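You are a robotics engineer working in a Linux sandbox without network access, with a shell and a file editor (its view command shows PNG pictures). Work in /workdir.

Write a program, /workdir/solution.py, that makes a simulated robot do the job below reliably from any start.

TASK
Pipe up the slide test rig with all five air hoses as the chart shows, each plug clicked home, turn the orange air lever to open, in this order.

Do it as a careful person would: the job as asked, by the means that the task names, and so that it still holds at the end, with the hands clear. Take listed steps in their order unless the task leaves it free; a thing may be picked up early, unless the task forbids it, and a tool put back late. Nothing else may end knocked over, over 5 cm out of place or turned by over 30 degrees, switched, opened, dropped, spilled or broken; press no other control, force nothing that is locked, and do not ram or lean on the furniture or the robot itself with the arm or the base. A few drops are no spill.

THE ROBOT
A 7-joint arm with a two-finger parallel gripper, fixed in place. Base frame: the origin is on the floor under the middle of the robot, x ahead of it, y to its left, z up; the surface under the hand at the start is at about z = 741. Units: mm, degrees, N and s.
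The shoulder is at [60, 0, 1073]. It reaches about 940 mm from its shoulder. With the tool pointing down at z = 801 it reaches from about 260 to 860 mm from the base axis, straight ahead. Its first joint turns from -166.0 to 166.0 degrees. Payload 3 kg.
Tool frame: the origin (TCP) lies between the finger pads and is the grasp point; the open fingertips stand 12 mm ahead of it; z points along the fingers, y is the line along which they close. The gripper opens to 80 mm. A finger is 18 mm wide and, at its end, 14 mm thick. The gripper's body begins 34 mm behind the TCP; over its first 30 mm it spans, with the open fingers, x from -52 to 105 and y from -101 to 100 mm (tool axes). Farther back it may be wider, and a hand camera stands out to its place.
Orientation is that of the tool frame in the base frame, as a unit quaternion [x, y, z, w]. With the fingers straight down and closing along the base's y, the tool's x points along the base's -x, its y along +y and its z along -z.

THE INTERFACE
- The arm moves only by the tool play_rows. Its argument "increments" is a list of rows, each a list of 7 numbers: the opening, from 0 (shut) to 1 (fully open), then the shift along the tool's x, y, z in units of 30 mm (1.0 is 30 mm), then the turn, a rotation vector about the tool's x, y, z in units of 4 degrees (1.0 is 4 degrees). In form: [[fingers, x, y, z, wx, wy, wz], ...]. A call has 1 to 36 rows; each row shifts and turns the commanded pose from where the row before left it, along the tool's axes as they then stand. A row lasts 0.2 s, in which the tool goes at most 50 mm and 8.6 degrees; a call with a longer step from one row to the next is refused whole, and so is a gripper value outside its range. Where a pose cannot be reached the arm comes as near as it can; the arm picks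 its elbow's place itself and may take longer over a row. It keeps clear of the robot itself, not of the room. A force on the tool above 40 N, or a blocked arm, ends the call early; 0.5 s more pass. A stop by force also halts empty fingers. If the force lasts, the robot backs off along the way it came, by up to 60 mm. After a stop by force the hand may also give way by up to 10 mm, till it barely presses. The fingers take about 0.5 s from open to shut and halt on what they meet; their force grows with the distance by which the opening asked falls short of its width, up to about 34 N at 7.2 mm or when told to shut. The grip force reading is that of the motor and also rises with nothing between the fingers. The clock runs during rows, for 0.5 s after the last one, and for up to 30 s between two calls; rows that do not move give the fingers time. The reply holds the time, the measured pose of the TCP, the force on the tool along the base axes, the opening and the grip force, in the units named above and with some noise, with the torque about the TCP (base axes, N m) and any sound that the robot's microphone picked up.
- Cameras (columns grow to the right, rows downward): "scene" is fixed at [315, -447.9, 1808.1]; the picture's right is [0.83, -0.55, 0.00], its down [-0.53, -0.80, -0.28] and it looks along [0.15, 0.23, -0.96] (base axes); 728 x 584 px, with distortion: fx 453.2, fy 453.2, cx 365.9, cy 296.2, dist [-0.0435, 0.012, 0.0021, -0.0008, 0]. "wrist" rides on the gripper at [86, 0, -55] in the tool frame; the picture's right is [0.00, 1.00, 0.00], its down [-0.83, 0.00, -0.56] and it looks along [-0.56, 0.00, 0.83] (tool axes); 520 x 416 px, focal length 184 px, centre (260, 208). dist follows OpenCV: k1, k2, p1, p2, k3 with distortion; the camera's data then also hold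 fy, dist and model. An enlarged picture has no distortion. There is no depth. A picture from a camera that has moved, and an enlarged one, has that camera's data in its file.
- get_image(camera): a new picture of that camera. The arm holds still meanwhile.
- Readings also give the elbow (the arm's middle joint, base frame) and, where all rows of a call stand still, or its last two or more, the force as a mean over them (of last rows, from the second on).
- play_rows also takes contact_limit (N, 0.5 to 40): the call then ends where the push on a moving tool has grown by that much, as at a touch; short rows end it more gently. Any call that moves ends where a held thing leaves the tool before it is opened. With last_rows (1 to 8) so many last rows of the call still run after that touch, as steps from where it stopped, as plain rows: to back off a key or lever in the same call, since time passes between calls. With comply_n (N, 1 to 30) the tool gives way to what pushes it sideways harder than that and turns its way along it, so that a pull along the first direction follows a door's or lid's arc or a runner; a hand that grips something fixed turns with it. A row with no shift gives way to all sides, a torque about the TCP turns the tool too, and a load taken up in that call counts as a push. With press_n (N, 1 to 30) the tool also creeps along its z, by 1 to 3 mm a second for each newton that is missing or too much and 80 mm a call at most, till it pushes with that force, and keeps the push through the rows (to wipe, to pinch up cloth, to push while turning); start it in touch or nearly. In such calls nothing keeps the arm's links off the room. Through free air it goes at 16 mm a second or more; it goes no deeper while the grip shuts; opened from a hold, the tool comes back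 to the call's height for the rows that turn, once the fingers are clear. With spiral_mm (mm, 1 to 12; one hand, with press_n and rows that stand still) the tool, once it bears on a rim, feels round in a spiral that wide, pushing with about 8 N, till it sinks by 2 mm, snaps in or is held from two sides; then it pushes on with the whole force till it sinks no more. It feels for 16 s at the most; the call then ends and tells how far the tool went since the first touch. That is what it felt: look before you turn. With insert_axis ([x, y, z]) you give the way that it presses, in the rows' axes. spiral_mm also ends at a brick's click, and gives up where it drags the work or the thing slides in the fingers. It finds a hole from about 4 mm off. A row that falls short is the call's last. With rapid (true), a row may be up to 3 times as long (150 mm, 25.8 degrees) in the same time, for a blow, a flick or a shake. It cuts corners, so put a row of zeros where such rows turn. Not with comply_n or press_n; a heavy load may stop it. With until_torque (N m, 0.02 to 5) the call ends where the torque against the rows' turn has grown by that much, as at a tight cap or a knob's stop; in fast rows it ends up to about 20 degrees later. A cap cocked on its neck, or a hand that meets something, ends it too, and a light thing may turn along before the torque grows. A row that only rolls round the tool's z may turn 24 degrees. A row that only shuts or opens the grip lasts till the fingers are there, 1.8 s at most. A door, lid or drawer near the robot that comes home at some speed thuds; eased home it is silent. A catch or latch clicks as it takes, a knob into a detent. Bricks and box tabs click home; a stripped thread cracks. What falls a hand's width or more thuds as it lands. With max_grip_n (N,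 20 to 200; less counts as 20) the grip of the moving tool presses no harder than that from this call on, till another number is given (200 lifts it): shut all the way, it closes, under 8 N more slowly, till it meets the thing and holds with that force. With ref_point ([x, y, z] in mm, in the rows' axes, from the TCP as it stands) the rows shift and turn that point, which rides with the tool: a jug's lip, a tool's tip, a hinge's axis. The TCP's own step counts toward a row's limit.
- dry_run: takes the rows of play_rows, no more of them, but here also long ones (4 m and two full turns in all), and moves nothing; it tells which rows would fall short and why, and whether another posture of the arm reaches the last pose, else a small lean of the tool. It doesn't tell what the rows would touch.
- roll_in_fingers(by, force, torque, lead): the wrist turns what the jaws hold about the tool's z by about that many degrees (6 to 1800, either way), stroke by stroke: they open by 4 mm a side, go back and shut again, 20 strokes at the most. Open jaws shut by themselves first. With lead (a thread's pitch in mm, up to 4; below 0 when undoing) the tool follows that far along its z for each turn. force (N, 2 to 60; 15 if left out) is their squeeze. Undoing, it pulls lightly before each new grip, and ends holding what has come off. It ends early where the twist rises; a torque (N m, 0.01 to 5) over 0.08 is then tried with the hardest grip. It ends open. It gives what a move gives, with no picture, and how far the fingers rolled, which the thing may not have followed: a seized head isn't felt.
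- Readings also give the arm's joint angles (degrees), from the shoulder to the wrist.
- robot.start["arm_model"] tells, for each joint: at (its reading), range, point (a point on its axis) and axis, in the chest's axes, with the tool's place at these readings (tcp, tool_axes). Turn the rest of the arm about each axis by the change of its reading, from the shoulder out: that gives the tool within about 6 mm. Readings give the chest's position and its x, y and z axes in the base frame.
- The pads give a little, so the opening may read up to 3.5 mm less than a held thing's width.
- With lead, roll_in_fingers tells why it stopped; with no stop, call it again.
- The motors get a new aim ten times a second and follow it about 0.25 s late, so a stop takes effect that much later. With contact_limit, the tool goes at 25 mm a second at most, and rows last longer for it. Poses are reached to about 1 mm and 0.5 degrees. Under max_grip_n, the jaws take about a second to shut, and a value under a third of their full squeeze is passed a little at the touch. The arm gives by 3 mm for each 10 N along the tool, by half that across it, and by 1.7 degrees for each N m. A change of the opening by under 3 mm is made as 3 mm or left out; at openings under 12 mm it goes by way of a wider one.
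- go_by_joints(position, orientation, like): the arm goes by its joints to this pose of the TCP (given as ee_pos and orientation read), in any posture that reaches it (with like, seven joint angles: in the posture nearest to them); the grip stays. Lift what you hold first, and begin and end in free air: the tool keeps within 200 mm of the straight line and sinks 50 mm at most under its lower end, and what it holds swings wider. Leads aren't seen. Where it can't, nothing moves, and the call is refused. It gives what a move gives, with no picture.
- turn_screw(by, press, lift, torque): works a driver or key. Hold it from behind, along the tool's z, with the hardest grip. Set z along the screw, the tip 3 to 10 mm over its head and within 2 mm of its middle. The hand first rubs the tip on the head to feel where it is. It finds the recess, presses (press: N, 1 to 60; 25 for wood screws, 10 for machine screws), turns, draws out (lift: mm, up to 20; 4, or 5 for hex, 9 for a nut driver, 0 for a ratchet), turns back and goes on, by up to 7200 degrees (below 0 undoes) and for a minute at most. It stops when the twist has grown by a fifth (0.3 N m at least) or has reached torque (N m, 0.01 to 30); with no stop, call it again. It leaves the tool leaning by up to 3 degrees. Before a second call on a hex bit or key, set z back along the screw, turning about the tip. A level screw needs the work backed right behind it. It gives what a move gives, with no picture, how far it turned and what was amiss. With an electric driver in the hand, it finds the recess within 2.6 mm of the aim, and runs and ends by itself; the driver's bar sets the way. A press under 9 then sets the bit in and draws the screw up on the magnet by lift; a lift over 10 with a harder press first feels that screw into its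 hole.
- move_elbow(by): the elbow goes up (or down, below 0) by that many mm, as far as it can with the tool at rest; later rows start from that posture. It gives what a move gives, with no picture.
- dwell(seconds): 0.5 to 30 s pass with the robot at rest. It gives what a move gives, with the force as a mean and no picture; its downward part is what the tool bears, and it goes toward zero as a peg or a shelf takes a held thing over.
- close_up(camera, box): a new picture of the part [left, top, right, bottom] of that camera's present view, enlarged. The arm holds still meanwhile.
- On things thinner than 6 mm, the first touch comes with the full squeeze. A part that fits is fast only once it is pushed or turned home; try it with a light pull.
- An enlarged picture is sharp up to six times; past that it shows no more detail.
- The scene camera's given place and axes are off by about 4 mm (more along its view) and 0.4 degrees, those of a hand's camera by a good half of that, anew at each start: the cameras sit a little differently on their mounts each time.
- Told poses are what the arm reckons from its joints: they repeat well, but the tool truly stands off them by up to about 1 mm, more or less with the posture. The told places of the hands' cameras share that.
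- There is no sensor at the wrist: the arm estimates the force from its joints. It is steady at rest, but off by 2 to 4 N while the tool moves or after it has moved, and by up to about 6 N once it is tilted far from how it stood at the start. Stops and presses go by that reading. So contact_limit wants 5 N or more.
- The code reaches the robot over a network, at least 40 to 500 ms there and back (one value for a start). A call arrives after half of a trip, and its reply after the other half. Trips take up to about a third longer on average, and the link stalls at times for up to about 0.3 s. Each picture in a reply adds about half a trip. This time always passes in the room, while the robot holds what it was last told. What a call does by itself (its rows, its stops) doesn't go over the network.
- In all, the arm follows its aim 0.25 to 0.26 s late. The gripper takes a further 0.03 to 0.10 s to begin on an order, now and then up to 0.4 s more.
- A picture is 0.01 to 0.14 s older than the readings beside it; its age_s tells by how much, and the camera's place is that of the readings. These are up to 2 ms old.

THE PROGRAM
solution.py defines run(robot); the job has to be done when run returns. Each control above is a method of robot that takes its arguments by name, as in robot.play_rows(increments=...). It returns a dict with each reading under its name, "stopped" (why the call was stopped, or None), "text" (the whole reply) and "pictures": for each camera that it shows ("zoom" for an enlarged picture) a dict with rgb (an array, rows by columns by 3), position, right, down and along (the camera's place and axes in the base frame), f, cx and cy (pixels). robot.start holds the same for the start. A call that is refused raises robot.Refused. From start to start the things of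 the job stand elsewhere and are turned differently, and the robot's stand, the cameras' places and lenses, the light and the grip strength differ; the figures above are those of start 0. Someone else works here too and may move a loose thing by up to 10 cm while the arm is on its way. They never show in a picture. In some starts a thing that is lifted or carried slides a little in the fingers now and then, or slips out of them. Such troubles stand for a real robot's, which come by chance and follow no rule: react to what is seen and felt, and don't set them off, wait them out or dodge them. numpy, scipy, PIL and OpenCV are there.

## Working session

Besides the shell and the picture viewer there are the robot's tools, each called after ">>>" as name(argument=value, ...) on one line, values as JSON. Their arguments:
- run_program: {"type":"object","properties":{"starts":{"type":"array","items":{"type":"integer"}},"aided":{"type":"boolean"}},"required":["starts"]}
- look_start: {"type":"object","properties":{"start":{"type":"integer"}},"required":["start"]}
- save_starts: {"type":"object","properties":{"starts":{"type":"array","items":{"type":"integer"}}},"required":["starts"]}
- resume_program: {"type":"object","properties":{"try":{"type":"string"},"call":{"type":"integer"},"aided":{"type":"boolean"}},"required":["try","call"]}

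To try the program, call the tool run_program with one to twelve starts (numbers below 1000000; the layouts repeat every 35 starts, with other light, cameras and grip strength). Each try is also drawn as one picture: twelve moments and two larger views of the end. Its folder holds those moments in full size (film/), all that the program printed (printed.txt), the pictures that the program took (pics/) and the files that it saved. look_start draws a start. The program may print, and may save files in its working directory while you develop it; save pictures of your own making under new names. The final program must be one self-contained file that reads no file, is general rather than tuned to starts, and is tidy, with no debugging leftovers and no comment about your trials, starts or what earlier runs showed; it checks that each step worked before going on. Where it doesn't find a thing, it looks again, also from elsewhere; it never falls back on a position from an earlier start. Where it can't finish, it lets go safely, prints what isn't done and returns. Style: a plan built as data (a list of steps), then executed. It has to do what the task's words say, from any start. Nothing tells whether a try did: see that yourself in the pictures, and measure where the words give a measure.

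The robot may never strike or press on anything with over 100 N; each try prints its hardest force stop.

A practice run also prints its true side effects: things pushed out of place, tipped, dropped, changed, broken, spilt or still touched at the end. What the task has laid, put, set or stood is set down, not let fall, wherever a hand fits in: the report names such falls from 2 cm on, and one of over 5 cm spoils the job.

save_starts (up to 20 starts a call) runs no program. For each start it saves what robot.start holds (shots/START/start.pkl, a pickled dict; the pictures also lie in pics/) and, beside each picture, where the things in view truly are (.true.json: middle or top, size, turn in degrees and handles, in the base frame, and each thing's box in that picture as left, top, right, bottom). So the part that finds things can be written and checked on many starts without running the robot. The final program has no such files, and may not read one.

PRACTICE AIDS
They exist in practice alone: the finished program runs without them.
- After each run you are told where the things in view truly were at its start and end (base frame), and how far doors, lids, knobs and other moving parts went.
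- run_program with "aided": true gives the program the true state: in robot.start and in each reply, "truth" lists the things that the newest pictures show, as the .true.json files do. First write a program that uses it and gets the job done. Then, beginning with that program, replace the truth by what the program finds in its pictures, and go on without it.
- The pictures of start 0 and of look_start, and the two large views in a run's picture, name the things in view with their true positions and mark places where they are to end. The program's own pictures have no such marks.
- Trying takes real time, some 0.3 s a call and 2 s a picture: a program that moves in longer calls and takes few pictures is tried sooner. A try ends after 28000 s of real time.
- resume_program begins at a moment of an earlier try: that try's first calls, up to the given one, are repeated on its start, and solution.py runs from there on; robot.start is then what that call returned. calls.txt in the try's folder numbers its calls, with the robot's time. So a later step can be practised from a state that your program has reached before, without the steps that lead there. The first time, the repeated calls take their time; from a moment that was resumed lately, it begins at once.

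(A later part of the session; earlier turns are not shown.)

```bash
cd /workdir; cut -c1-230 runs/015_start6/printed.txt | head -110
```

```text
[0s c0 p0]   swing [-24.0, -38.0, -26.5, 135.0, -16.0, 80.5, -42.7]
[21s c12 p6] frame [ 608.8 -211.2    0.2] -0.08 mount [-1.3 -0.8  0.1  0.1  0.3  0.2]
[25s c15 p8] survey 0 b:(-134 215 -82),(-91 221 -81),(-99 -162 85),(-54 -165 84) y:(-153 -33 88),(-168 99 -59),(-130 122 -58),(-109 -35 86) r:(-244 -4 -69),(-285 -20 -70)
[25s c15 p8] PLUG blue A2 [-134.3  215.3  -81.6] cost 0.3 [-135.3  222.2  755.9  -81.6    5. ] False
[37s c21 p9]   took cost 0.3 [-136.5  221.7  755.9  -82.4    5. ] open 21 dz -0.3 w 11.6 j [ 22.  24. -16. 151.  10.   7.  80.]
[41s c23 p10]   sight [10.2 -0.2 -7.4 -0.4  2.3] tilt 5 bore [ 0.1 -0.2] w 11.6
[49s c27 p10]   push True -5:[-5.6 -0.1 -3.5 -1.3] 8:[  3.1  -0.2 -16.8   2.7]
[52s c30 p12] survey 1 b:A2(-12),(-98 -162 85),(-86 220 22),(-54 -165 85) y:(-152 -33 87),(-168 98 -57),(-131 121 -57),(-108 -35 86) r:(-244 -4 -69),(-285 -20 -71)
[52s c30 p12] PLUG blue SHUT A [-85.7 220.   22.4] cost 0.0 [-92.2 217.3 756.8  22.4  12. ] False
[63s c36 p13]   took cost 0.0 [-92.6 217.3 756.8  23.2  12. ] open 21 dz 0.1 w 11.8 j [-13.  27.  14. 148.  11.  -7. -36.]
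[66s c38 p14]   sight [  8.8  -0.3 -10.3   0.    1. ] tilt 12 bore [ 0.1 -0.4] w 11.8
[74s c42 p14]   push True -5:[-6.3 -0.9 -4.3  1.6] 8:[  1.9  -1.  -16.9   3.4]
[76s c45 p16] survey 2 b:A2(-12),SHUT A(-12),(-98 -162 86),(-54 -165 84) y:(-108 -35 89),(-152 -33 88),(-131 121 -55) r:(-285 -20 -69),(-244 -4 -70)
[76s c45 p16] TUG blue
[88s c51 p17]   took cost 1.4 [-108.9 -273.2  753.5  -48.     0. ] open 37 dz 1.2 w 2.9 j [-27.  49. -22.  99.  28.  37. -17.]
[88s c51 p17]   set down [-299.4 -111.5  760.2  -95.     0. ]
[99s c55 p17]   swing [31.8, 2.9, -51.2, 108.5, -5.1, 90.5, -18.9]
[102s c58 p19] survey 3 b:A2(-13),SHUT A(-13),(-203 -119 -26),(-96 -167 -3) y:(-109 -35 88),(-152 -33 86),(-131 121 -57) r:(-285 -19 -69),(-244 -4 -69)
[102s c58 p19] PLUG blue B2 [-202.6 -119.1  -26.2] cost 0.0 [-208.9 -116.   756.8  -26.2   12. ] False
[113s c64 p20]   took cost 0.0 [-209.3 -116.6  756.8  -25.6   12. ] open 21 dz -0.3 w 11.6 j [-51.  28.  12. 144.  33.  -4. -49.]
[116s c66 p21]   sight [ 8.2 -0.2 -9.3  0.3  1. ] tilt 12 bore [ 0.2 -0.6] w 11.6
[124s c70 p21]   push True -5:[-6.  -0.8 -4.3 -0.6] 8:[  1.5  -0.3 -20.2   3.4]
[126s c73 p23] survey 4 b:A2(-12),SHUT A(-13),B2(-13),(-96 -170 -2) y:(-131 121 -56),(-152 -32 88),(-109 -33 89) r:(-244 -4 -69),(-285 -20 -69)
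[126s c73 p23] PLUG blue SHUT B [ -95.5 -169.9   -2.3] cost 0.3 [ -99.5 -169.7  756.8   -2.3   12. ] False
[137s c79 p24]   took cost 0.0 [-102.2 -169.9  756.8   -1.1   12. ] open 21 dz 0.1 w 11.8 j [-45.  37.   5. 122.  22.  13. -61.]
[140s c81 p25]   sight [ 9.1 -0.4 -9.   0.5  0.8] tilt 12 bore [ 0.2 -0.5] w 11.8
[148s c85 p25]   push True -5:[-6.  -0.5 -5.4 -2.3] 8:[  2.3  -0.6 -18.8  -0.1]
[151s c88 p27] survey 5 b:A2(-12),SHUT A(-13),B2(-13),SHUT B(-12) y:(-152 -33 87),(-109 -35 88),(-131 121 -55) r:(-244 -4 -70),(-285 -20 -70)
[151s c88 p27] hose not whole [True, False]
[151s c88 p27] PLUG yellow OPEN A [-131.   121.   -54.8] cost 0.0 [-135.   126.7  756.8  -54.8   12. ] False
[162s c94 p28]   took cost 0.2 [-135.9  125.5  756.5  -57.5    9. ] open 21 dz -0.1 w 11.6 j [  1.  24. -16. 150. -35.  -0.  79.]
[166s c96 p29]   sight [10.6 -0.4 -9.4 -0.2  1.7] tilt 9 bore [ 0.1 -0.5] w 11.6
[174s c100 p29]   push True -5:[-5.6 -0.1 -2.8 -0.4] 8:[  3.   -0.9 -15.4   2. ]
[177s c103 p31] survey 6 b:A2(-13),SHUT A(-16),B2(-13),SHUT B(-12) y:OPEN A(-13),(-165 100 -59),(-152 -33 86),(-109 -34 89) r:(-285 -19 -71),(-244 -4 -70)
[177s c103 p31] PLUG yellow A4 [-165.1  100.3  -59.4] cost 0.0 [-168.7  106.3  756.8  -59.4   12. ] False
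[188s c109 p32]   took cost 0.0 [-169.3  105.3  756.8  -60.3   12. ] open 21 dz -0.1 w 11.8 j [ -5.  24. -19. 148. -79.   0. 118.]
[192s c111 p33]   sight [ 8.8 -0.2 -9.1 -0.2  1.8] tilt 12 bore [ 0.5 -1. ] w 11.8
[200s c115 p33]   push True -5:[-6.4 -0.3 -5.2  0.6] 8:[  1.7  -0.8 -20.3   3.9]
[203s c116 p33]   swing [-74.1, 3.7, 56.6, 107.9, -9.2, 91.3, -15.6]
[205s c119 p35] survey 7 b:A2(-13),SHUT A(-16),B2(-13),SHUT B(-12) y:A4(-13),OPEN A(-13),(-152 -33 86),(-109 -34 89) r:(-285 -19 -70),(-244 -4 -69)
[205s c119 p35] PLUG yellow B4 [-152.2  -32.8   85.8] cost 0.0 [-152.7  -39.8  756.8   85.8   12. ] False
[218s c125 p36]   took cost 0.0 [-153.   -39.   756.8   86.9   12. ] open 21 dz -0.4 w 11.8 j [ -32.   27.   -1.  136.   26.   25. -144.]
[222s c127 p37]   sight [ 7.3 -0.4 -7.   0.1  2. ] tilt 12 bore [ 0.1 -0.1] w 11.8
[229s c131 p37]   push True -5:[-7.1 -0.4 -5.3 -0.8] 8:[  1.   -0.7 -22.    3. ]
[232s c134 p39] survey 8 b:A2(-13),SHUT A(-16),B2(-13),SHUT B(-12) y:A4(-13),OPEN A(-13),B4(-13),(-109 -33 89) r:(-244 -4 -70),(-285 -19 -70)
[232s c134 p39] TUG yellow
[243s c140 p40]   took cost 0.2 [-117.9 -172.4  753.5   61.5    0. ] open 17 dz 1.0 w 2.7 j [ -25.   38.  -15.  118.   22.   26. -118.]
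[243s c140 p40]   set down [-175.3 -220.6  760.2   41.4    0. ]
[252s c146 p42] survey 9 b:A2(-13),SHUT A(-16),B2(-13),SHUT B(-12) y:A4(-13),OPEN A(-13),B4(-13),(-110 -100 59) r:(-285 -20 -70),(-244 -4 -69)
[252s c146 p42] PLUG yellow OPEN B [-110.3 -100.2   59. ] cost 1.8 [-111.7 -102.6  756.8   44.    12. ] False
[263s c152 p43]   took cost 6.0 [-112.2 -101.6  756.8   49.5   12. ] open 26 dz 0.6 w 12.0 j [ -26.   33.   -9.  125.   41.   26. -120.]
B4 - OPEN B: the yellow plug is not to be seen properly in the jaws
[270s c156 p44]     play_rows None ['heard: pop'] F [2.3, 1.0, 1.4]
[277s c159 p44]     play_rows None ['heard: pop'] F [-1.1, -0.1, 0.4]
[277s c161 p46] survey 10 b:SHUT A(-16),B2(-13),(-44 -302 -41) y:A4(-12),OPEN A(-13) r:(-244 -4 -68),(-285 -20 -70)
B4 - OPEN B: no yellow hose is to be seen
[282s c164 p48] survey 11 b:B2(-13),(-44 -302 -40) y:A4(-13),OPEN A(-13),(-55 18 -117) r:(-244 -4 -69),(-285 -19 -70)
[282s c164 p48] hose not whole [True, False]
[282s c164 p48] PLUG yellow OPEN B [ -68.9  144.1 -158. ] cost 4.0 [-60.8 147.4 755.2   7.    0. ] True
B4 - OPEN B: the hand cannot get there
[290s c169 p51] survey 12 b:A2(-13),SHUT A(-16),B2(-13),(-43 -302 -42) y:A4(-12),OPEN A(-13),(-92 165 -73) r:(-285 -20 -70),(-244 -4 -70)
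[290s c169 p51] hose not whole [True, False]
[290s c169 p51] PLUG yellow OPEN B [-187.2  118.4  -27.7] cost 4.0 [-193.4  121.7  756.8  -27.7   12. ] False
B4 - OPEN B: the yellow plug is not where it was expected
[297s c174 p54] survey 13 b:A2(-13),SHUT A(-16),B2(-13),(-44 -302 -40) y:A4(-13),OPEN A(-13),(-92 165 -72) r:(-285 -19 -69),(-244 -4 -69)
[297s c174 p54] hose not whole [True, False]
[297s c174 p54] TUG yellow
[308s c179 p55]     play_rows stopped in row 3: the force on the tool passed its limit at 40 N (the  [] F [0.6, -0.7, 1.2]
[309s c180 p55]   took cost 0.0 [-213.2  132.   753.5  -33.     0. ] open 17 dz 0.8 w 2.7 j [ -2.  19.  -2. 160.  40.   1. -10.]
[309s c180 p55]   set down [-220.   176.3  760.2  -73.5    0. ]
[312s c181 p55]     play_rows None ['heard: pop'] F [-0.5, -0.3, 1.2]
[319s c184 p55]   swing [47.0, 4.1, -67.4, 108.5, -3.8, 90.3, -20.5]
[322s c187 p57] survey 14 b:A2(-13),SHUT A(-16),B2(-13),(-44 -302 -40) y:OPEN A(-13),(-92 166 -71),(-65 46 -74) r:(-244 -4 -70),(-285 -19 -70)
[322s c187 p57] hose not whole [True, False]
[322s c187 p57] PLUG yellow OPEN B [-197.6  142.5  -44.6] cost 4.0 [-202.6  147.4  756.8  -44.6   12. ] False
B4 - OPEN B: the yellow plug is not where it was expected
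[329s c192 p60] survey 15 b:A2(-13),SHUT A(-16),B2(-13),(-43 -302 -39) y:OPEN A(-13),(-92 165 -73),(-65 45 -73) r:(-285 -20 -70),(-244 -4 -70)
[329s c192 p60] hose not whole [True, False]
[329s c192 p60] PLUG yellow OPEN B [-198.7  140.8  -48. ] cost 4.0 [-205.4  148.3  756.8  -48.    12. ] False
B4 - OPEN B: the yellow plug is not where it was expected
[337s c197 p63] survey 16 b:A2(-13),SHUT A(-16),B2(-13),(-43 -302 -40) y:OPEN A(-13),(-92 165 -73),(-65 45 -72) r:(-285 -20 -70),(-244 -4 -70)
[337s c197 p63] hose not whole [True, False]
[337s c197 p63] PLUG yellow B4 [-91.9 165.  -72.6] cost 9.2 [-92.9 168.3 756.8 -30.6  12. ] False
[348s c202 p64]     play_rows stopped in row 3: the force on the tool changed by as much as was aske [] F [-1.8, -1.2, 2.0]
[349s c203 p64]   took cost 10.4 [-94.5 167.1 756.8 -30.1  12. ] open 42 dz 2.3 w 11.8 j [  8.  27. -14. 148. -20.  -5.  45.]
[352s c205 p65]   sight [ 7.9  0.3 -8.2  3.3 -4.6] tilt 12 bore [ 0.4 -0.8] w 11.8
[360s c209 p65]   push True -5:[ -7.2   0.1 -10.3   3.7] 8:[  0.1  -0.2 -25.4   6.6]
[363s c212 p67] survey 17 b:A2(-13),SHUT A(-15),B2(-13),(-44 -302 -39) y:OPEN A(-13),B4(-13),(-65 45 -76) r:(-244 -4 -70),(-285 -20 -69)
[363s c212 p67] hose not whole [True, False]
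[363s c212 p67] PLUG yellow OPEN B [-141.8  214.5   -3.9] cost 4.0 [-148.8  214.9  756.8   -3.9   12. ] False
B4 - OPEN B: the yellow plug is not where it was expected
[372s c217 p70] survey 18 b:A2(-13),SHUT A(-11),B2(-13),(-44 -302 -41) y:OPEN A(-13),B4(-13),(-65 45 -72) r:(-244 -4 -69),(-285 -19 -70)
[372s c217 p70] hose not whole [True, False]
[372s c217 p70] PLUG yellow OPEN B [-219.2  152.2  -67.7] cost 4.0 [-223.   161.5  755.9  -67.7    5. ] False
B4 - OPEN B: the yellow plug is not where it was expected
[381s c222 p73] survey 19 b:A2(-13),SHUT A(-15),B2(-13),(-44 -302 -40) y:OPEN A(-13),B4(-13),(-65 45 -75) r:(-244 -4 -69),(-285 -20 -70)
[381s c222 p73] hose not whole [True, False]
[381s c222 p73] PLUG yellow OPEN B [-137.1  215.5   -1.4] cost 4.0 [-144.1  215.7  756.8   -1.4   12. ] False
B4 - OPEN B: the yellow plug is not where it was expected
[389s c227 p76] survey 20 b:A2(-13),SHUT A(-15),B2(-13),(-44 -302 -40) y:OPEN A(-13),B4(-13),(-65 45 -76) r:(-244 -4 -69),(-285 -19 -70)
[389s c227 p76] hose not whole [True, False]
[389s c227 p76] PLUG yellow OPEN B [-128.1  216.3    0.9] cost 4.0 [-135.1  216.2  756.8    0.9   12. ] False
B4 - OPEN B: the yellow plug is not where it was expected
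Stopped: the yellow hose could not be plugged into B4 and OPEN B. Not done: connect yellow B4 OPEN B; connect red P AIR; check_hoses; open_lever
[394s c229 p77] END real 637 cpu 49
```

View /workdir/runs/015_start6/surveys.png

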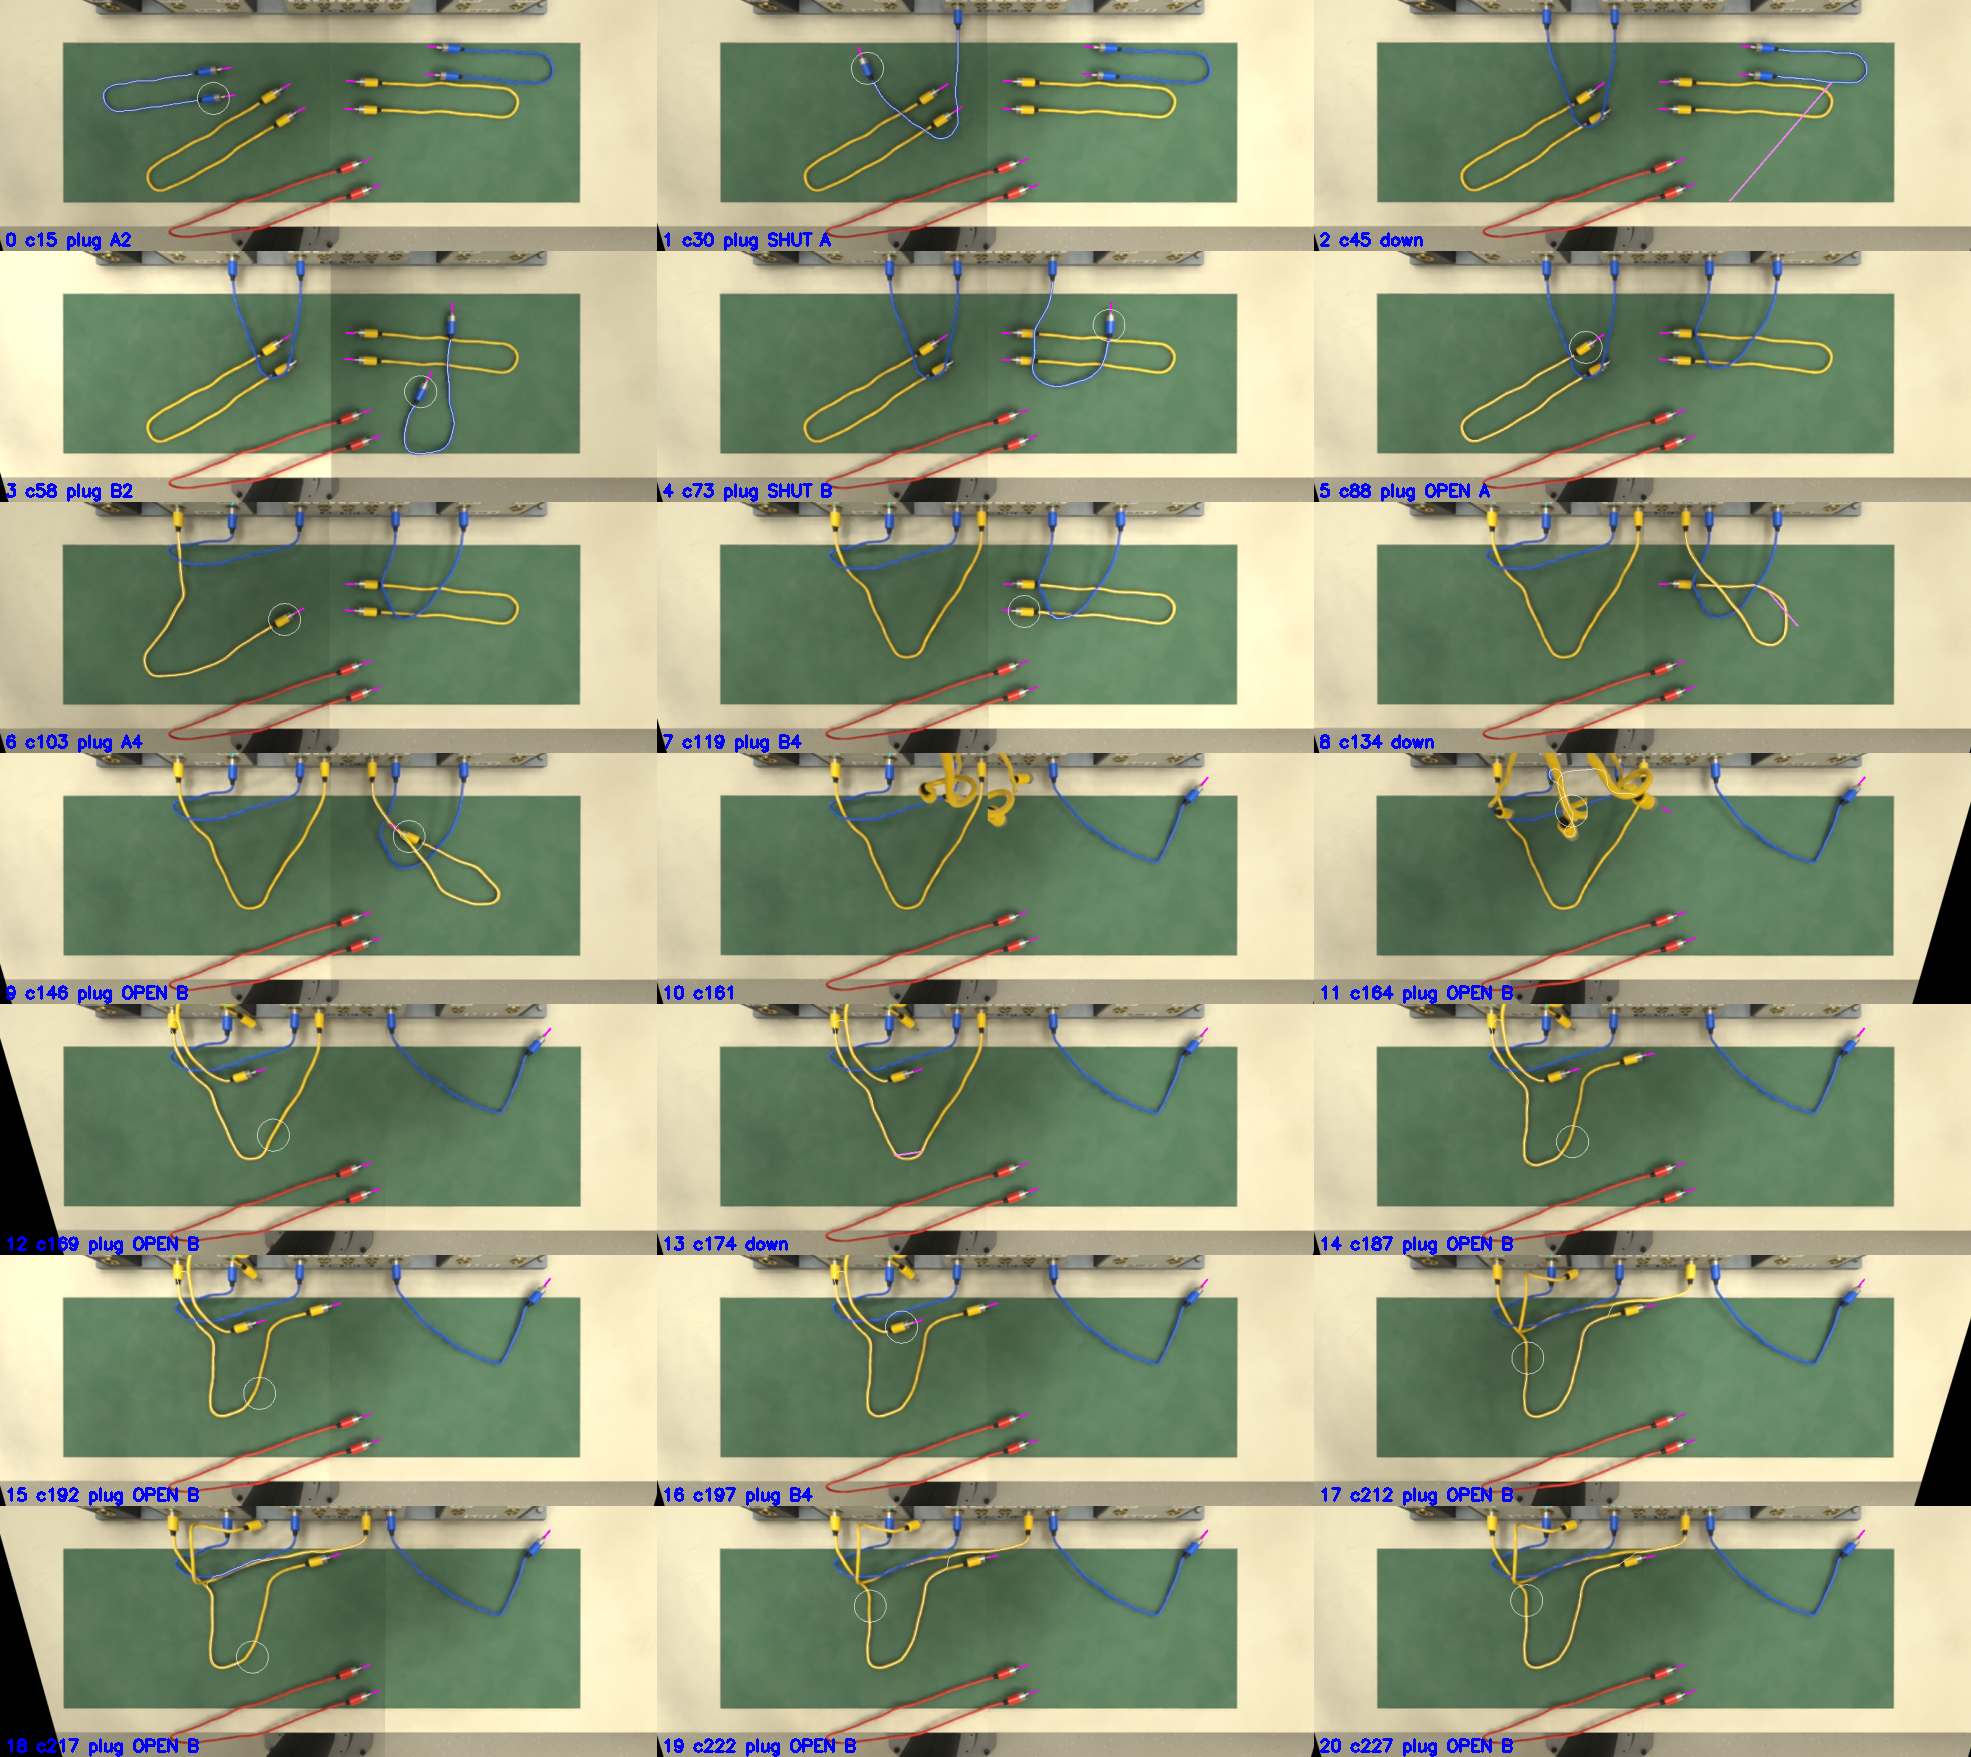

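```bash
cd /workdir; for s in 3 11; do echo == $s; grep -v "sight\|push True\|swing" runs/015_start$s/printed.txt | cut -c1-200; done
```

```text
== 3
[20s c12 p6] frame [579.4 351.8  -0.1] 44.96 mount [ 1.8 -0.5 -1.5  0.  -0.1  0.1]
[23s c15 p8] survey 0 b:(-99 -165 57),(-87 311 -88),(-62 -189 57),(-43 312 -87) y:(-163 137 -69),(-175 -4 77),(-122 154 -66),(-133 -13 77) r:(-244 -27 -121),(-281 -3 -122)
[23s c15 p8] PLUG blue A2 [-87.1 310.6 -88. ] cost 2.0 [-87.3 314.1 756.8 -46.   12. ] False
[34s c21 p9]   took cost 2.0 [-88.3 312.7 756.8 -45.5  12. ] open 42 dz 1.0 w 11.6 j [ 91.  37. -22. 125.   6.  16.  68.]
[48s c30 p12] survey 1 b:A2(-12),(-99 -165 57),(-62 -189 55),(-31 343 40) y:(-133 -13 75),(-175 -3 76),(-163 138 -67) r:(-282 -3 -123),(-244 -27 -121)
[48s c30 p12] TUG blue
[60s c36 p13]   took cost 0.9 [-60.9 314.7 755.5  22.7  16. ] open 26 dz 1.1 w 2.5 j [ 58.  38.   4. 126. -16.   1.   9.]
[60s c36 p13]   set down [-131.3  290.1  760.2    2.3    0. ]
[68s c42 p15] survey 2 b:A2(-13),(-93 298 4),(-62 -188 56),(-99 -165 58) y:(-176 -3 78),(-133 -13 76),(-123 151 -69),(-163 138 -67) r:(-245 -27 -122),(-282 -3 -122)
[68s c42 p15] PLUG blue SHUT A [-92.5 297.7   4.1] cost 0.1 [-99.5 297.2 756.8   4.1  12. ] False
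[80s c48 p16]   took cost 0.0 [-99.7 295.6 756.8   3.5  12. ] open 21 dz 0.7 w 11.6 j [ 66.  33.  -4. 132. -17.   4.  31.]
[92s c57 p19] survey 3 b:A2(-12),SHUT A(-12),(-62 -189 56),(-99 -165 57) y:(-165 136 -64),(-175 -3 77),(-122 151 -67),(-133 -13 75) r:(-282 -3 -122),(-244 -27 -122)
[92s c57 p19] PLUG blue B2 [ -99.  -165.    57.1] cost 0.0 [-102.8 -170.9  756.8   57.1   12. ] False
[103s c63 p20]   took cost 0.0 [-103.  -170.3  756.8   57.2   12. ] open 21 dz -0.3 w 11.7 j [  0.  39.  13. 116.   8.  26. -99.]
[117s c72 p23] survey 4 b:A2(-13),SHUT A(-13),B2(-13),(-62 -185 -12) y:(-122 151 -68),(-176 -3 77),(-165 136 -65),(-133 -13 75) r:(-244 -27 -122),(-282 -3 -123)
[117s c72 p23] PLUG blue SHUT B [ -61.9 -185.3  -11.7] cost 0.0 [ -68.7 -183.8  756.8  -11.7   12. ] False
[128s c78 p24]   took cost 0.0 [ -68.7 -184.1  756.8  -12.7   12. ] open 21 dz -0.3 w 11.6 j [ 22.  41.  -4. 115.  24.  14. -36.]
[140s c87 p27] survey 5 b:A2(-13),SHUT A(-13),B2(-13),SHUT B(-13) y:(-176 -4 75),(-165 136 -64),(-133 -14 77),(-123 151 -67) r:(-282 -4 -122),(-245 -27 -122)
[140s c87 p27] PLUG yellow A4 [-165.2  135.8  -64.2] cost 4.0 [-168.3  142.1  756.5  -64.2    9. ] False
[152s c93 p28]   took cost 3.5 [-168.7  141.7  756.5  -64.5    9. ] open 21 dz 0.7 w 11.7 j [ 63.  26. -15. 146. -20.   7.  89.]
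[166s c102 p31] survey 6 b:A2(-13),SHUT A(-12),B2(-12),SHUT B(-13) y:A4(-13),(-176 -3 76),(-121 151 -72),(-133 -13 75) r:(-282 -4 -122),(-244 -27 -122)
[166s c102 p31] TUG yellow
[176s c108 p32]     play_rows stopped in row 1: the force on the tool passed its limit at 40 N (the  [] F [0.0, 0.6, 0.9]
[176s c108 p32]   took cost 0.1 [-154.1  216.   753.5  -40.1    0. ] open 17 dz 1.0 w 12.2 j [ 38.  28.  14. 139. -26.  15.  71.]
A4 - OPEN A: the jaws missed the yellow hose
[182s c113 p34] survey 7 b:A2(-13),SHUT A(-13),B2(-13),SHUT B(-12) y:A4(-12),(-175 -3 76),(-133 -13 75),(-118 153 -72) r:(-244 -27 -122),(-282 -3 -123)
[182s c113 p34] TUG yellow
[193s c119 p35]   took cost 0.0 [-175.1  221.8  753.5   21.2    0. ] open 17 dz 0.6 w 2.6 j [ 36.  27.  16. 142. -32.  14.  16.]
[193s c119 p35]   set down [-278.4  184.2  760.2   74.6    0. ]
[205s c126 p37] survey 8 b:A2(-12),SHUT A(-12),B2(-12),SHUT B(-12) y:A4(-12),(-175 -3 78),(-192 214 4),(-132 -13 77) r:(-281 -3 -123),(-245 -27 -121)
[205s c126 p37] PLUG yellow OPEN A [-191.6  214.5    3.5] cost 0.0 [-198.6  214.   756.8    3.5   12. ] False
[216s c132 p38]   took cost 0.0 [-198.7  212.7  756.8    2.5   12. ] open 21 dz 0.1 w 11.7 j [ 69.  26. -16. 152. -32. -11.  39.]
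[230s c141 p41] survey 9 b:A2(-13),SHUT A(-13),B2(-13),SHUT B(-12) y:A4(-13),OPEN A(-13),(-175 -3 77),(-132 -13 76) r:(-245 -27 -121),(-281 -4 -123)
[230s c141 p41] PLUG yellow B4 [-175.5   -3.3   76.6] cost 0.0 [-177.1  -10.1  756.8   76.6   12. ] False
[241s c147 p42]   took cost 0.0 [-177.    -9.6  756.8   76.8   12. ] open 21 dz 0.1 w 11.7 j [  14.   26.   13.  141.   24.   16. -118.]
[255s c156 p45] survey 10 b:A2(-13),SHUT A(-12),B2(-13),SHUT B(-12) y:A4(-13),OPEN A(-12),B4(-13),(-133 -13 78) r:(-281 -4 -122),(-245 -28 -121)
[255s c156 p45] PLUG yellow OPEN B [-132.7  -13.2   77.8] cost 0.2 [-133.9  -18.8  756.8   62.8   12. ] False
[266s c162 p46]   took cost 0.2 [-134.1  -18.5  756.8   62.3   12. ] open 26 dz -0.4 w 11.7 j [  33.   30.   -3.  133.   42.   19. -116.]
[280s c171 p49] survey 11 b:A2(-12),SHUT A(-12),B2(-13),SHUT B(-12) y:A4(-12),OPEN A(-12),B4(-13),OPEN B(-12) r:(-281 -3 -123),(-245 -27 -122)
[280s c171 p49] PLUG red P [-281.3   -3.3 -122.7] cost 0.6 [-277.5    2.6  755.2 -122.7    0. ] False
[294s c177 p50]   took cost 0.6 [-278.3    2.5  755.2 -122.5    0. ] open 21 dz 0.2 w 11.7 j [ 36.  20.  -3. 159.  29.   2.  82.]
[309s c186 p53] survey 12 b:A2(-13),SHUT A(-12),B2(-13),SHUT B(-12) y:A4(-12),OPEN A(-12),B4(-13),OPEN B(-12) r:P(-13),(-245 -28 -123)
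[309s c186 p53] PLUG red AIR [-244.9  -27.8 -122.7] cost 1.5 [-241.1  -21.9  755.2 -122.7    0. ] False
[322s c192 p54]   took cost 1.5 [-241.9  -21.5  755.2 -122.4    0. ] open 21 dz -0.0 w 11.7 j [ 27.  22.  -1. 153.   4.   5.  99.]
[322s c192 p54]   REGRIP
[322s c192 p54]   set down [-92.  350.  755.7   0.    0.1]
[334s c198 p54]   regripped w 11.4 [-92.2 350.1 758.   -0.1  19.9]
[336s c200 p55]   REGRIP
[336s c200 p55]   set down [-102.5  350.5  760.3    0.8    9.6]
[345s c206 p55]   regripped w 11.9 [-92.2 350.  757.6   0.3  20. ]
P - AIR: the red plug does not go into AIR
[352s c210 p56]     play_rows stopped in row 7: the force on the tool changed by as much as was aske [] F [0.8, 1.7, 0.3]
[358s c215 p58] survey 13 b:A2(-13),SHUT A(-12),B2(-12),SHUT B(-12) y:A4(-12),OPEN A(-12),B4(-12),OPEN B(-12) r:P(-13),(-103 352 24)
[358s c215 p58] PLUG red AIR [-103.   351.6   23.9] cost 0.0 [-109.4  348.8  757.6   23.9   20. ] False
[369s c221 p59]   took cost 0.0 [-109.6  346.8  757.6   24.1   20. ] open 21 dz -0.3 w 11.6 j [ 69.  35.  -4. 133. -22.  -9.  20.]
[383s c230 p62] survey 14 b:A2(-13),SHUT A(-12),B2(-13),SHUT B(-12) y:A4(-12),OPEN A(-12),B4(-13),OPEN B(-12) r:P(-13),AIR(-13)
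[388s c232 p63] lever 4.0
[404s c240 p64] lever 89.5
All five hoses are plugged in and the air lever is open.
[406s c241 p64] END real 633 cpu 39
== 11
[18s c12 p6] frame [614.3 389.3  -0.2] 45.08 mount [ 1.7 -0.8 -1.6  0.1 -0.   0.2]
[21s c15 p8] survey 0 b:(-70 157 -81),(-113 151 -80),(-135 -56 90),(-91 -57 88) y:(-176 190 -92),(-220 193 -95),(-99 10 128),(-65 37 127) r:(-252 -45 -107),(-294 -32 -107)
[21s c15 p8] PLUG blue A2 [-113.3  150.7  -80.2] cost 0.0 [-114.5  157.6  756.8  -80.2   12. ] False
[32s c21 p9]   took cost 0.0 [-115.1  156.   756.8  -81.4   12. ] open 21 dz 0.9 w 11.7 j [ 75.  37. -23. 124.   4.  22.  89.]
[46s c30 p12] survey 1 b:A2(-12),(-67 156 -42),(-136 -56 88),(-91 -57 90) y:(-220 192 -95),(-100 9 127),(-65 37 126),(-175 187 -96) r:(-252 -45 -107),(-294 -32 -108)
[46s c30 p12] PLUG blue SHUT A [-66.9 156.2 -41.7] cost 0.2 [-71.2 160.  756.8 -26.7  12. ] False
[56s c36 p13]   took cost 0.2 [-72.3 158.7 756.8 -28.3  12. ] open 26 dz 0.1 w 11.7 j [ 50.  38.  -2. 120. -23.  13.  54.]
[68s c45 p16] survey 2 b:A2(-13),SHUT A(-13),(-92 -57 90),(-136 -57 90) y:(-220 192 -95),(-175 187 -92),(-100 9 127),(-65 37 128) r:(-252 -46 -107),(-294 -32 -106)
[68s c45 p16] TUG blue
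[78s c51 p17]   took cost 0.3 [-137.8 -200.3  753.5  -86.3    0. ] open 17 dz 1.0 w 3.1 j [ 16.  41.  -2. 110.   3.  29.  54.]
[78s c51 p17]   set down [-172.6 -397.2  760.2  -90.4    0. ]
[88s c57 p19] survey 3 b:A2(-13),SHUT A(-13),(-157 -253 89) y:(-221 192 -94),(-175 187 -93),(-87 -135 137),(-109 -16 121) r:(-252 -45 -107),(-294 -32 -107)
[88s c57 p19] hose not whole [True, False]
[88s c57 p19] PLUG blue SHUT B [-119.5 -254.    79.8] cost 4.0 [-120.  -256.7  756.8   64.8   12. ] False
[102s c63 p20]   took cost 7.2 [-121.4 -256.3  756.8   69.5   12. ] open 26 dz -0.1 w 14.0 j [ -13.   51.   24.   95.  -11.   41. -102.]
B2 - SHUT B: the jaws are not cleanly on the blue plug
[108s c68 p22] survey 4 b:A2(-13),SHUT A(-13),(-114 -252 72),(-160 -252 90) y:(-220 192 -94),(-175 187 -93),(-86 -134 138),(-109 -16 123) r:(-252 -46 -108),(-294 -32 -107)
[108s c68 p22] PLUG blue B2 [-159.6 -251.7   89.8] cost 4.8 [-159.6 -255.7  756.8   89.8   12. ] False
[118s c73 p23]     play_rows stopped in row 3: the force on the tool changed by as much as was aske [] F [1.2, 1.4, 4.6]
[119s c74 p23]   took cost 9.0 [-160.1 -254.1  756.8  103.6   12. ] open 26 dz 3.5 w 11.3 j [ -18.   50.   28.   98.  -19.   48. -131.]
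[132s c83 p26] survey 5 b:A2(-13),SHUT A(-12),B2(-13),(-99 -257 19) y:(-220 193 -94),(-175 187 -94),(-84 -131 145),(-109 -17 132) r:(-252 -45 -107),(-294 -32 -106)
[132s c83 p26] PLUG blue SHUT B [ -99.5 -256.7   19.2] cost 0.3 [-106.1 -259.   756.8   19.2   12. ] False
[144s c89 p27]   took cost 0.0 [-106.  -258.4  756.8   21.5   12. ] open 21 dz -0.2 w 11.7 j [ -0.  48.  11. 100.   5.  26. -64.]
[157s c98 p30] survey 6 b:A2(-13),SHUT A(-13),B2(-13),SHUT B(-13) y:(-220 192 -94),(-82 -117 -148),(-175 187 -93),(-110 -18 132) r:(-295 -32 -107),(-253 -46 -108)
[157s c98 p30] PLUG yellow OPEN A [-175.1  186.8  -93. ] cost 0.0 [-174.7  193.8  756.8  -93.    12. ] False
[168s c104 p31]   took cost 0.0 [-175.   192.6  756.8  -93.1   12. ] open 21 dz 0.7 w 11.7 j [ 77.  31. -19. 133.  -4.  21. 111.]
[182s c113 p34] survey 7 b:A2(-13),SHUT A(-12),B2(-13),SHUT B(-13) y:OPEN A(-13),(-220 192 -95),(-109 -18 132),(-81 -117 -148) r:(-252 -46 -108),(-294 -32 -108)
[182s c113 p34] TUG yellow
[192s c119 p35]   took cost 0.3 [-213.9  289.3  753.5  -84.9    0. ] open 17 dz 0.8 w 2.7 j [ 69.  28.  -2. 137.   5.  14. 102.]
[192s c119 p35]   set down [-232.   397.6  760.2  -74.6    0. ]
[200s c125 p37] survey 8 b:A2(-13),SHUT A(-12),B2(-13),SHUT B(-13) y:OPEN A(-13),(-224 302 -88),(-81 -117 -149),(-109 -17 132) r:(-252 -45 -107),(-294 -32 -107)
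[200s c125 p37] PLUG yellow A4 [-223.6  301.6  -87.9] cost 0.2 [-223.8  307.3  756.8  -72.9   12. ] False
[210s c131 p38]   took cost 0.2 [-223.9  305.6  756.8  -72.6   12. ] open 26 dz 0.6 w 11.7 j [ 93.  30. -21. 137.  -4.  18. 106.]
[223s c140 p41] survey 9 b:A2(-13),SHUT A(-12),B2(-13),SHUT B(-13) y:A4(-13),OPEN A(-13),(-110 -17 132),(-81 -117 -148) r:(-294 -32 -107),(-254 -45 -107)
[223s c140 p41] PLUG yellow B4 [-109.7  -17.4  132.4] cost 2.0 [-107.4  -20.   756.8   90.4   12. ] False
[234s c146 p42]   took cost 2.0 [-108.2  -19.7  756.8   89.9   12. ] open 42 dz -0.3 w 12.1 j [   6.   40.   22.  117.   -7.   30. -105.]
[238s c148 p43]   REGRIP
[238s c148 p43]   set down [-86.8 -34.6 756.4  -0.7  12.9]
[246s c154 p43]   regripped w 11.7 [-91.8 -34.4 756.6   0.4  11.5]
[257s c163 p46] survey 10 b:A2(-13),SHUT A(-12),B2(-13),SHUT B(-13) y:A4(-13),OPEN A(-13),B4(-13),(-81 -116 -144) r:(-294 -32 -106),(-253 -45 -107)
[257s c163 p46] TUG yellow
[266s c169 p47]   took cost 0.1 [-120.3  -70.7  753.5   56.     0. ] open 17 dz 1.0 w 2.7 j [ 25.  37.   1. 119.  -1.  24. -74.]
[266s c169 p47]   set down [-75.3 -72.7 760.2   5.8   0. ]
[274s c175 p49] survey 11 b:A2(-13),SHUT A(-13),B2(-14),SHUT B(-13) y:A4(-13),OPEN A(-13),B4(-13),(-82 -116 -145) r:(-294 -32 -107),(-254 -45 -107)
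[274s c175 p49] TUG yellow
[284s c180 p50]     play_rows stopped in row 3: the force on the tool passed its limit at 40 N (the  [] F [4.1, 1.0, 2.3]
[286s c181 p50]   took cost 2.9 [-149.2 -149.6  753.5  -75.8    0. ] open 17 dz 1.4 w 3.1 j [ 38.  40. -19. 117.  26.  27.  31.]
[286s c181 p50]   set down [-105.2 -149.6  760.2  -46.8    0. ]
[293s c187 p52] survey 12 b:A2(-13),SHUT A(-13),B2(-14),SHUT B(-13) y:A4(-13),OPEN A(-13),B4(-13),(-82 -113 -144) r:(-294 -32 -107),(-254 -45 -107)
[293s c187 p52] TUG yellow
[304s c193 p53]   took cost 1.0 [-130.9 -127.   755.5   46.9   16. ] open 26 dz 1.0 w 3.1 j [  11.   38.    9.  118.   28.   23. -100.]
[304s c193 p53]   set down [ -95.4 -103.1  760.2  -10.5    0. ]
[308s c195 p53]     play_rows stopped in row 3: the force on the tool changed by as much as was aske [] F [1.6, 2.6, 2.7]
[312s c199 p55] survey 13 b:A2(-13),SHUT A(-13),B2(-14),SHUT B(-13) y:A4(-13),OPEN A(-13),B4(-13) r:(-294 -33 -106),(-254 -46 -107)
[312s c199 p55] hose not whole [True, False]
[312s c199 p55] TUG yellow
[322s c205 p56]   took cost 4.4 [-102.5 -180.8  755.5  -54.4   16. ] open 17 dz 1.1 w 3.9 j [ 44.  46. -22. 113.  30.  12.  10.]
[322s c205 p56]   set down [-170.  -159.1  760.2  -83.     0. ]
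[325s c206 p56]     play_rows None ['heard: pop'] F [3.3, 1.4, 3.3]
[331s c211 p58] survey 14 b:A2(-14),SHUT A(-14),B2(-14),(-64 -182 -7) y:A4(-14),OPEN A(-14),B4(-14),(-86 -103 150) r:(-254 -46 -107),(-295 -33 -108)
[331s c211 p58] TUG yellow
[339s c216 p59]     play_rows stopped in row 3: the force on the tool changed by as much as was aske [] F [1.6, 1.0, 2.5]
[340s c217 p59]   took cost 1.4 [-131.8 -188.6  753.5    0.1    0. ] open 17 dz 1.1 w 3.5 j [ 35.  44. -20. 109.  26.  32. -47.]
[340s c217 p59]   set down [-233.2 -226.3  760.2  -30.4    0. ]
[348s c223 p61] survey 15 b:A2(-13),SHUT A(-12),B2(-14),(-167 -254 -39) y:A4(-13),OPEN A(-13),B4(-13),(-186 -192 51) r:(-294 -32 -107),(-254 -45 -107)
[348s c223 p61] PLUG yellow OPEN B [-186.2 -192.4   51.3] cost 4.2 [-191.6 -199.2  756.8   66.3   12. ] False
[359s c229 p62]   took cost 3.6 [-192.6 -199.9  756.8   52.    12. ] open 21 dz 1.1 w 11.7 j [  21.   37.  -10.  118.   38.   30. -118.]
[373s c238 p65] survey 16 b:A2(-13),SHUT A(-13),B2(-14),(-165 -253 -39) y:A4(-13),OPEN A(-13),B4(-13),OPEN B(-13) r:(-294 -32 -108),(-254 -45 -107)
[373s c238 p65] PLUG red P [-293.7  -32.2 -108.3] cost 0.3 [-291.5  -25.5  755.9 -108.3    5. ] False
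[384s c244 p66]   took cost 0.3 [-291.7  -26.3  755.9 -107.2    5. ] open 21 dz -0.3 w 11.7 j [ 50.  24. -18. 152.  19.   6.  76.]
[398s c253 p69] survey 17 b:A2(-13),SHUT A(-13),B2(-14),(-165 -253 -40) y:A4(-13),OPEN A(-13),B4(-13),OPEN B(-13) r:P(-13),(-254 -46 -107)
[398s c253 p69] PLUG red AIR [-254.1  -45.6 -106.7] cost 1.5 [-252.1  -38.9  755.9 -106.7    5. ] False
[408s c258 p70]     play_rows stopped in row 3: the force on the tool passed its limit at 40 N (the  [] F [2.3, 1.2, 0.2]
[409s c259 p70]   took cost 1.5 [-252.1  -39.3  755.9 -106.3    5. ] open 21 dz -0.4 w 11.7 j [ 31.  25.  -7. 145. -12.  10.  98.]
[409s c259 p70]   REGRIP
[409s c259 p70]   set down [-92.  350.  756.1   0.    4.9]
[420s c265 p70]   regripped w 11.7 [-91.6 350.6 757.3   0.1  20.1]
[432s c274 p73] survey 18 b:A2(-13),SHUT A(-13),B2(-13),(-165 -253 -39) y:A4(-13),OPEN A(-13),B4(-13),OPEN B(-13) r:P(-13),AIR(-13)
[432s c274 p73] PLUG blue SHUT B [-165.2 -253.3  -39.3] cost 0.0 [-170.6 -248.9  756.8  -39.3   12. ] False
[442s c280 p74]   took cost 0.0 [-170.5 -248.9  756.8  -40.4   12. ] open 21 dz 0.7 w 11.7 j [  6.  40.   2. 118. -10.  10.  12.]
[454s c289 p77] survey 19 b:A2(-13),SHUT A(-13),B2(-14),SHUT B(-13) y:A4(-13),OPEN A(-13),B4(-13),OPEN B(-13) r:P(-13),AIR(-13)
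[459s c291 p78] lever 4.5
[474s c299 p79] lever 88.5
All five hoses are plugged in and the air lever is open.
[477s c300 p79] END real 759 cpu 50
```

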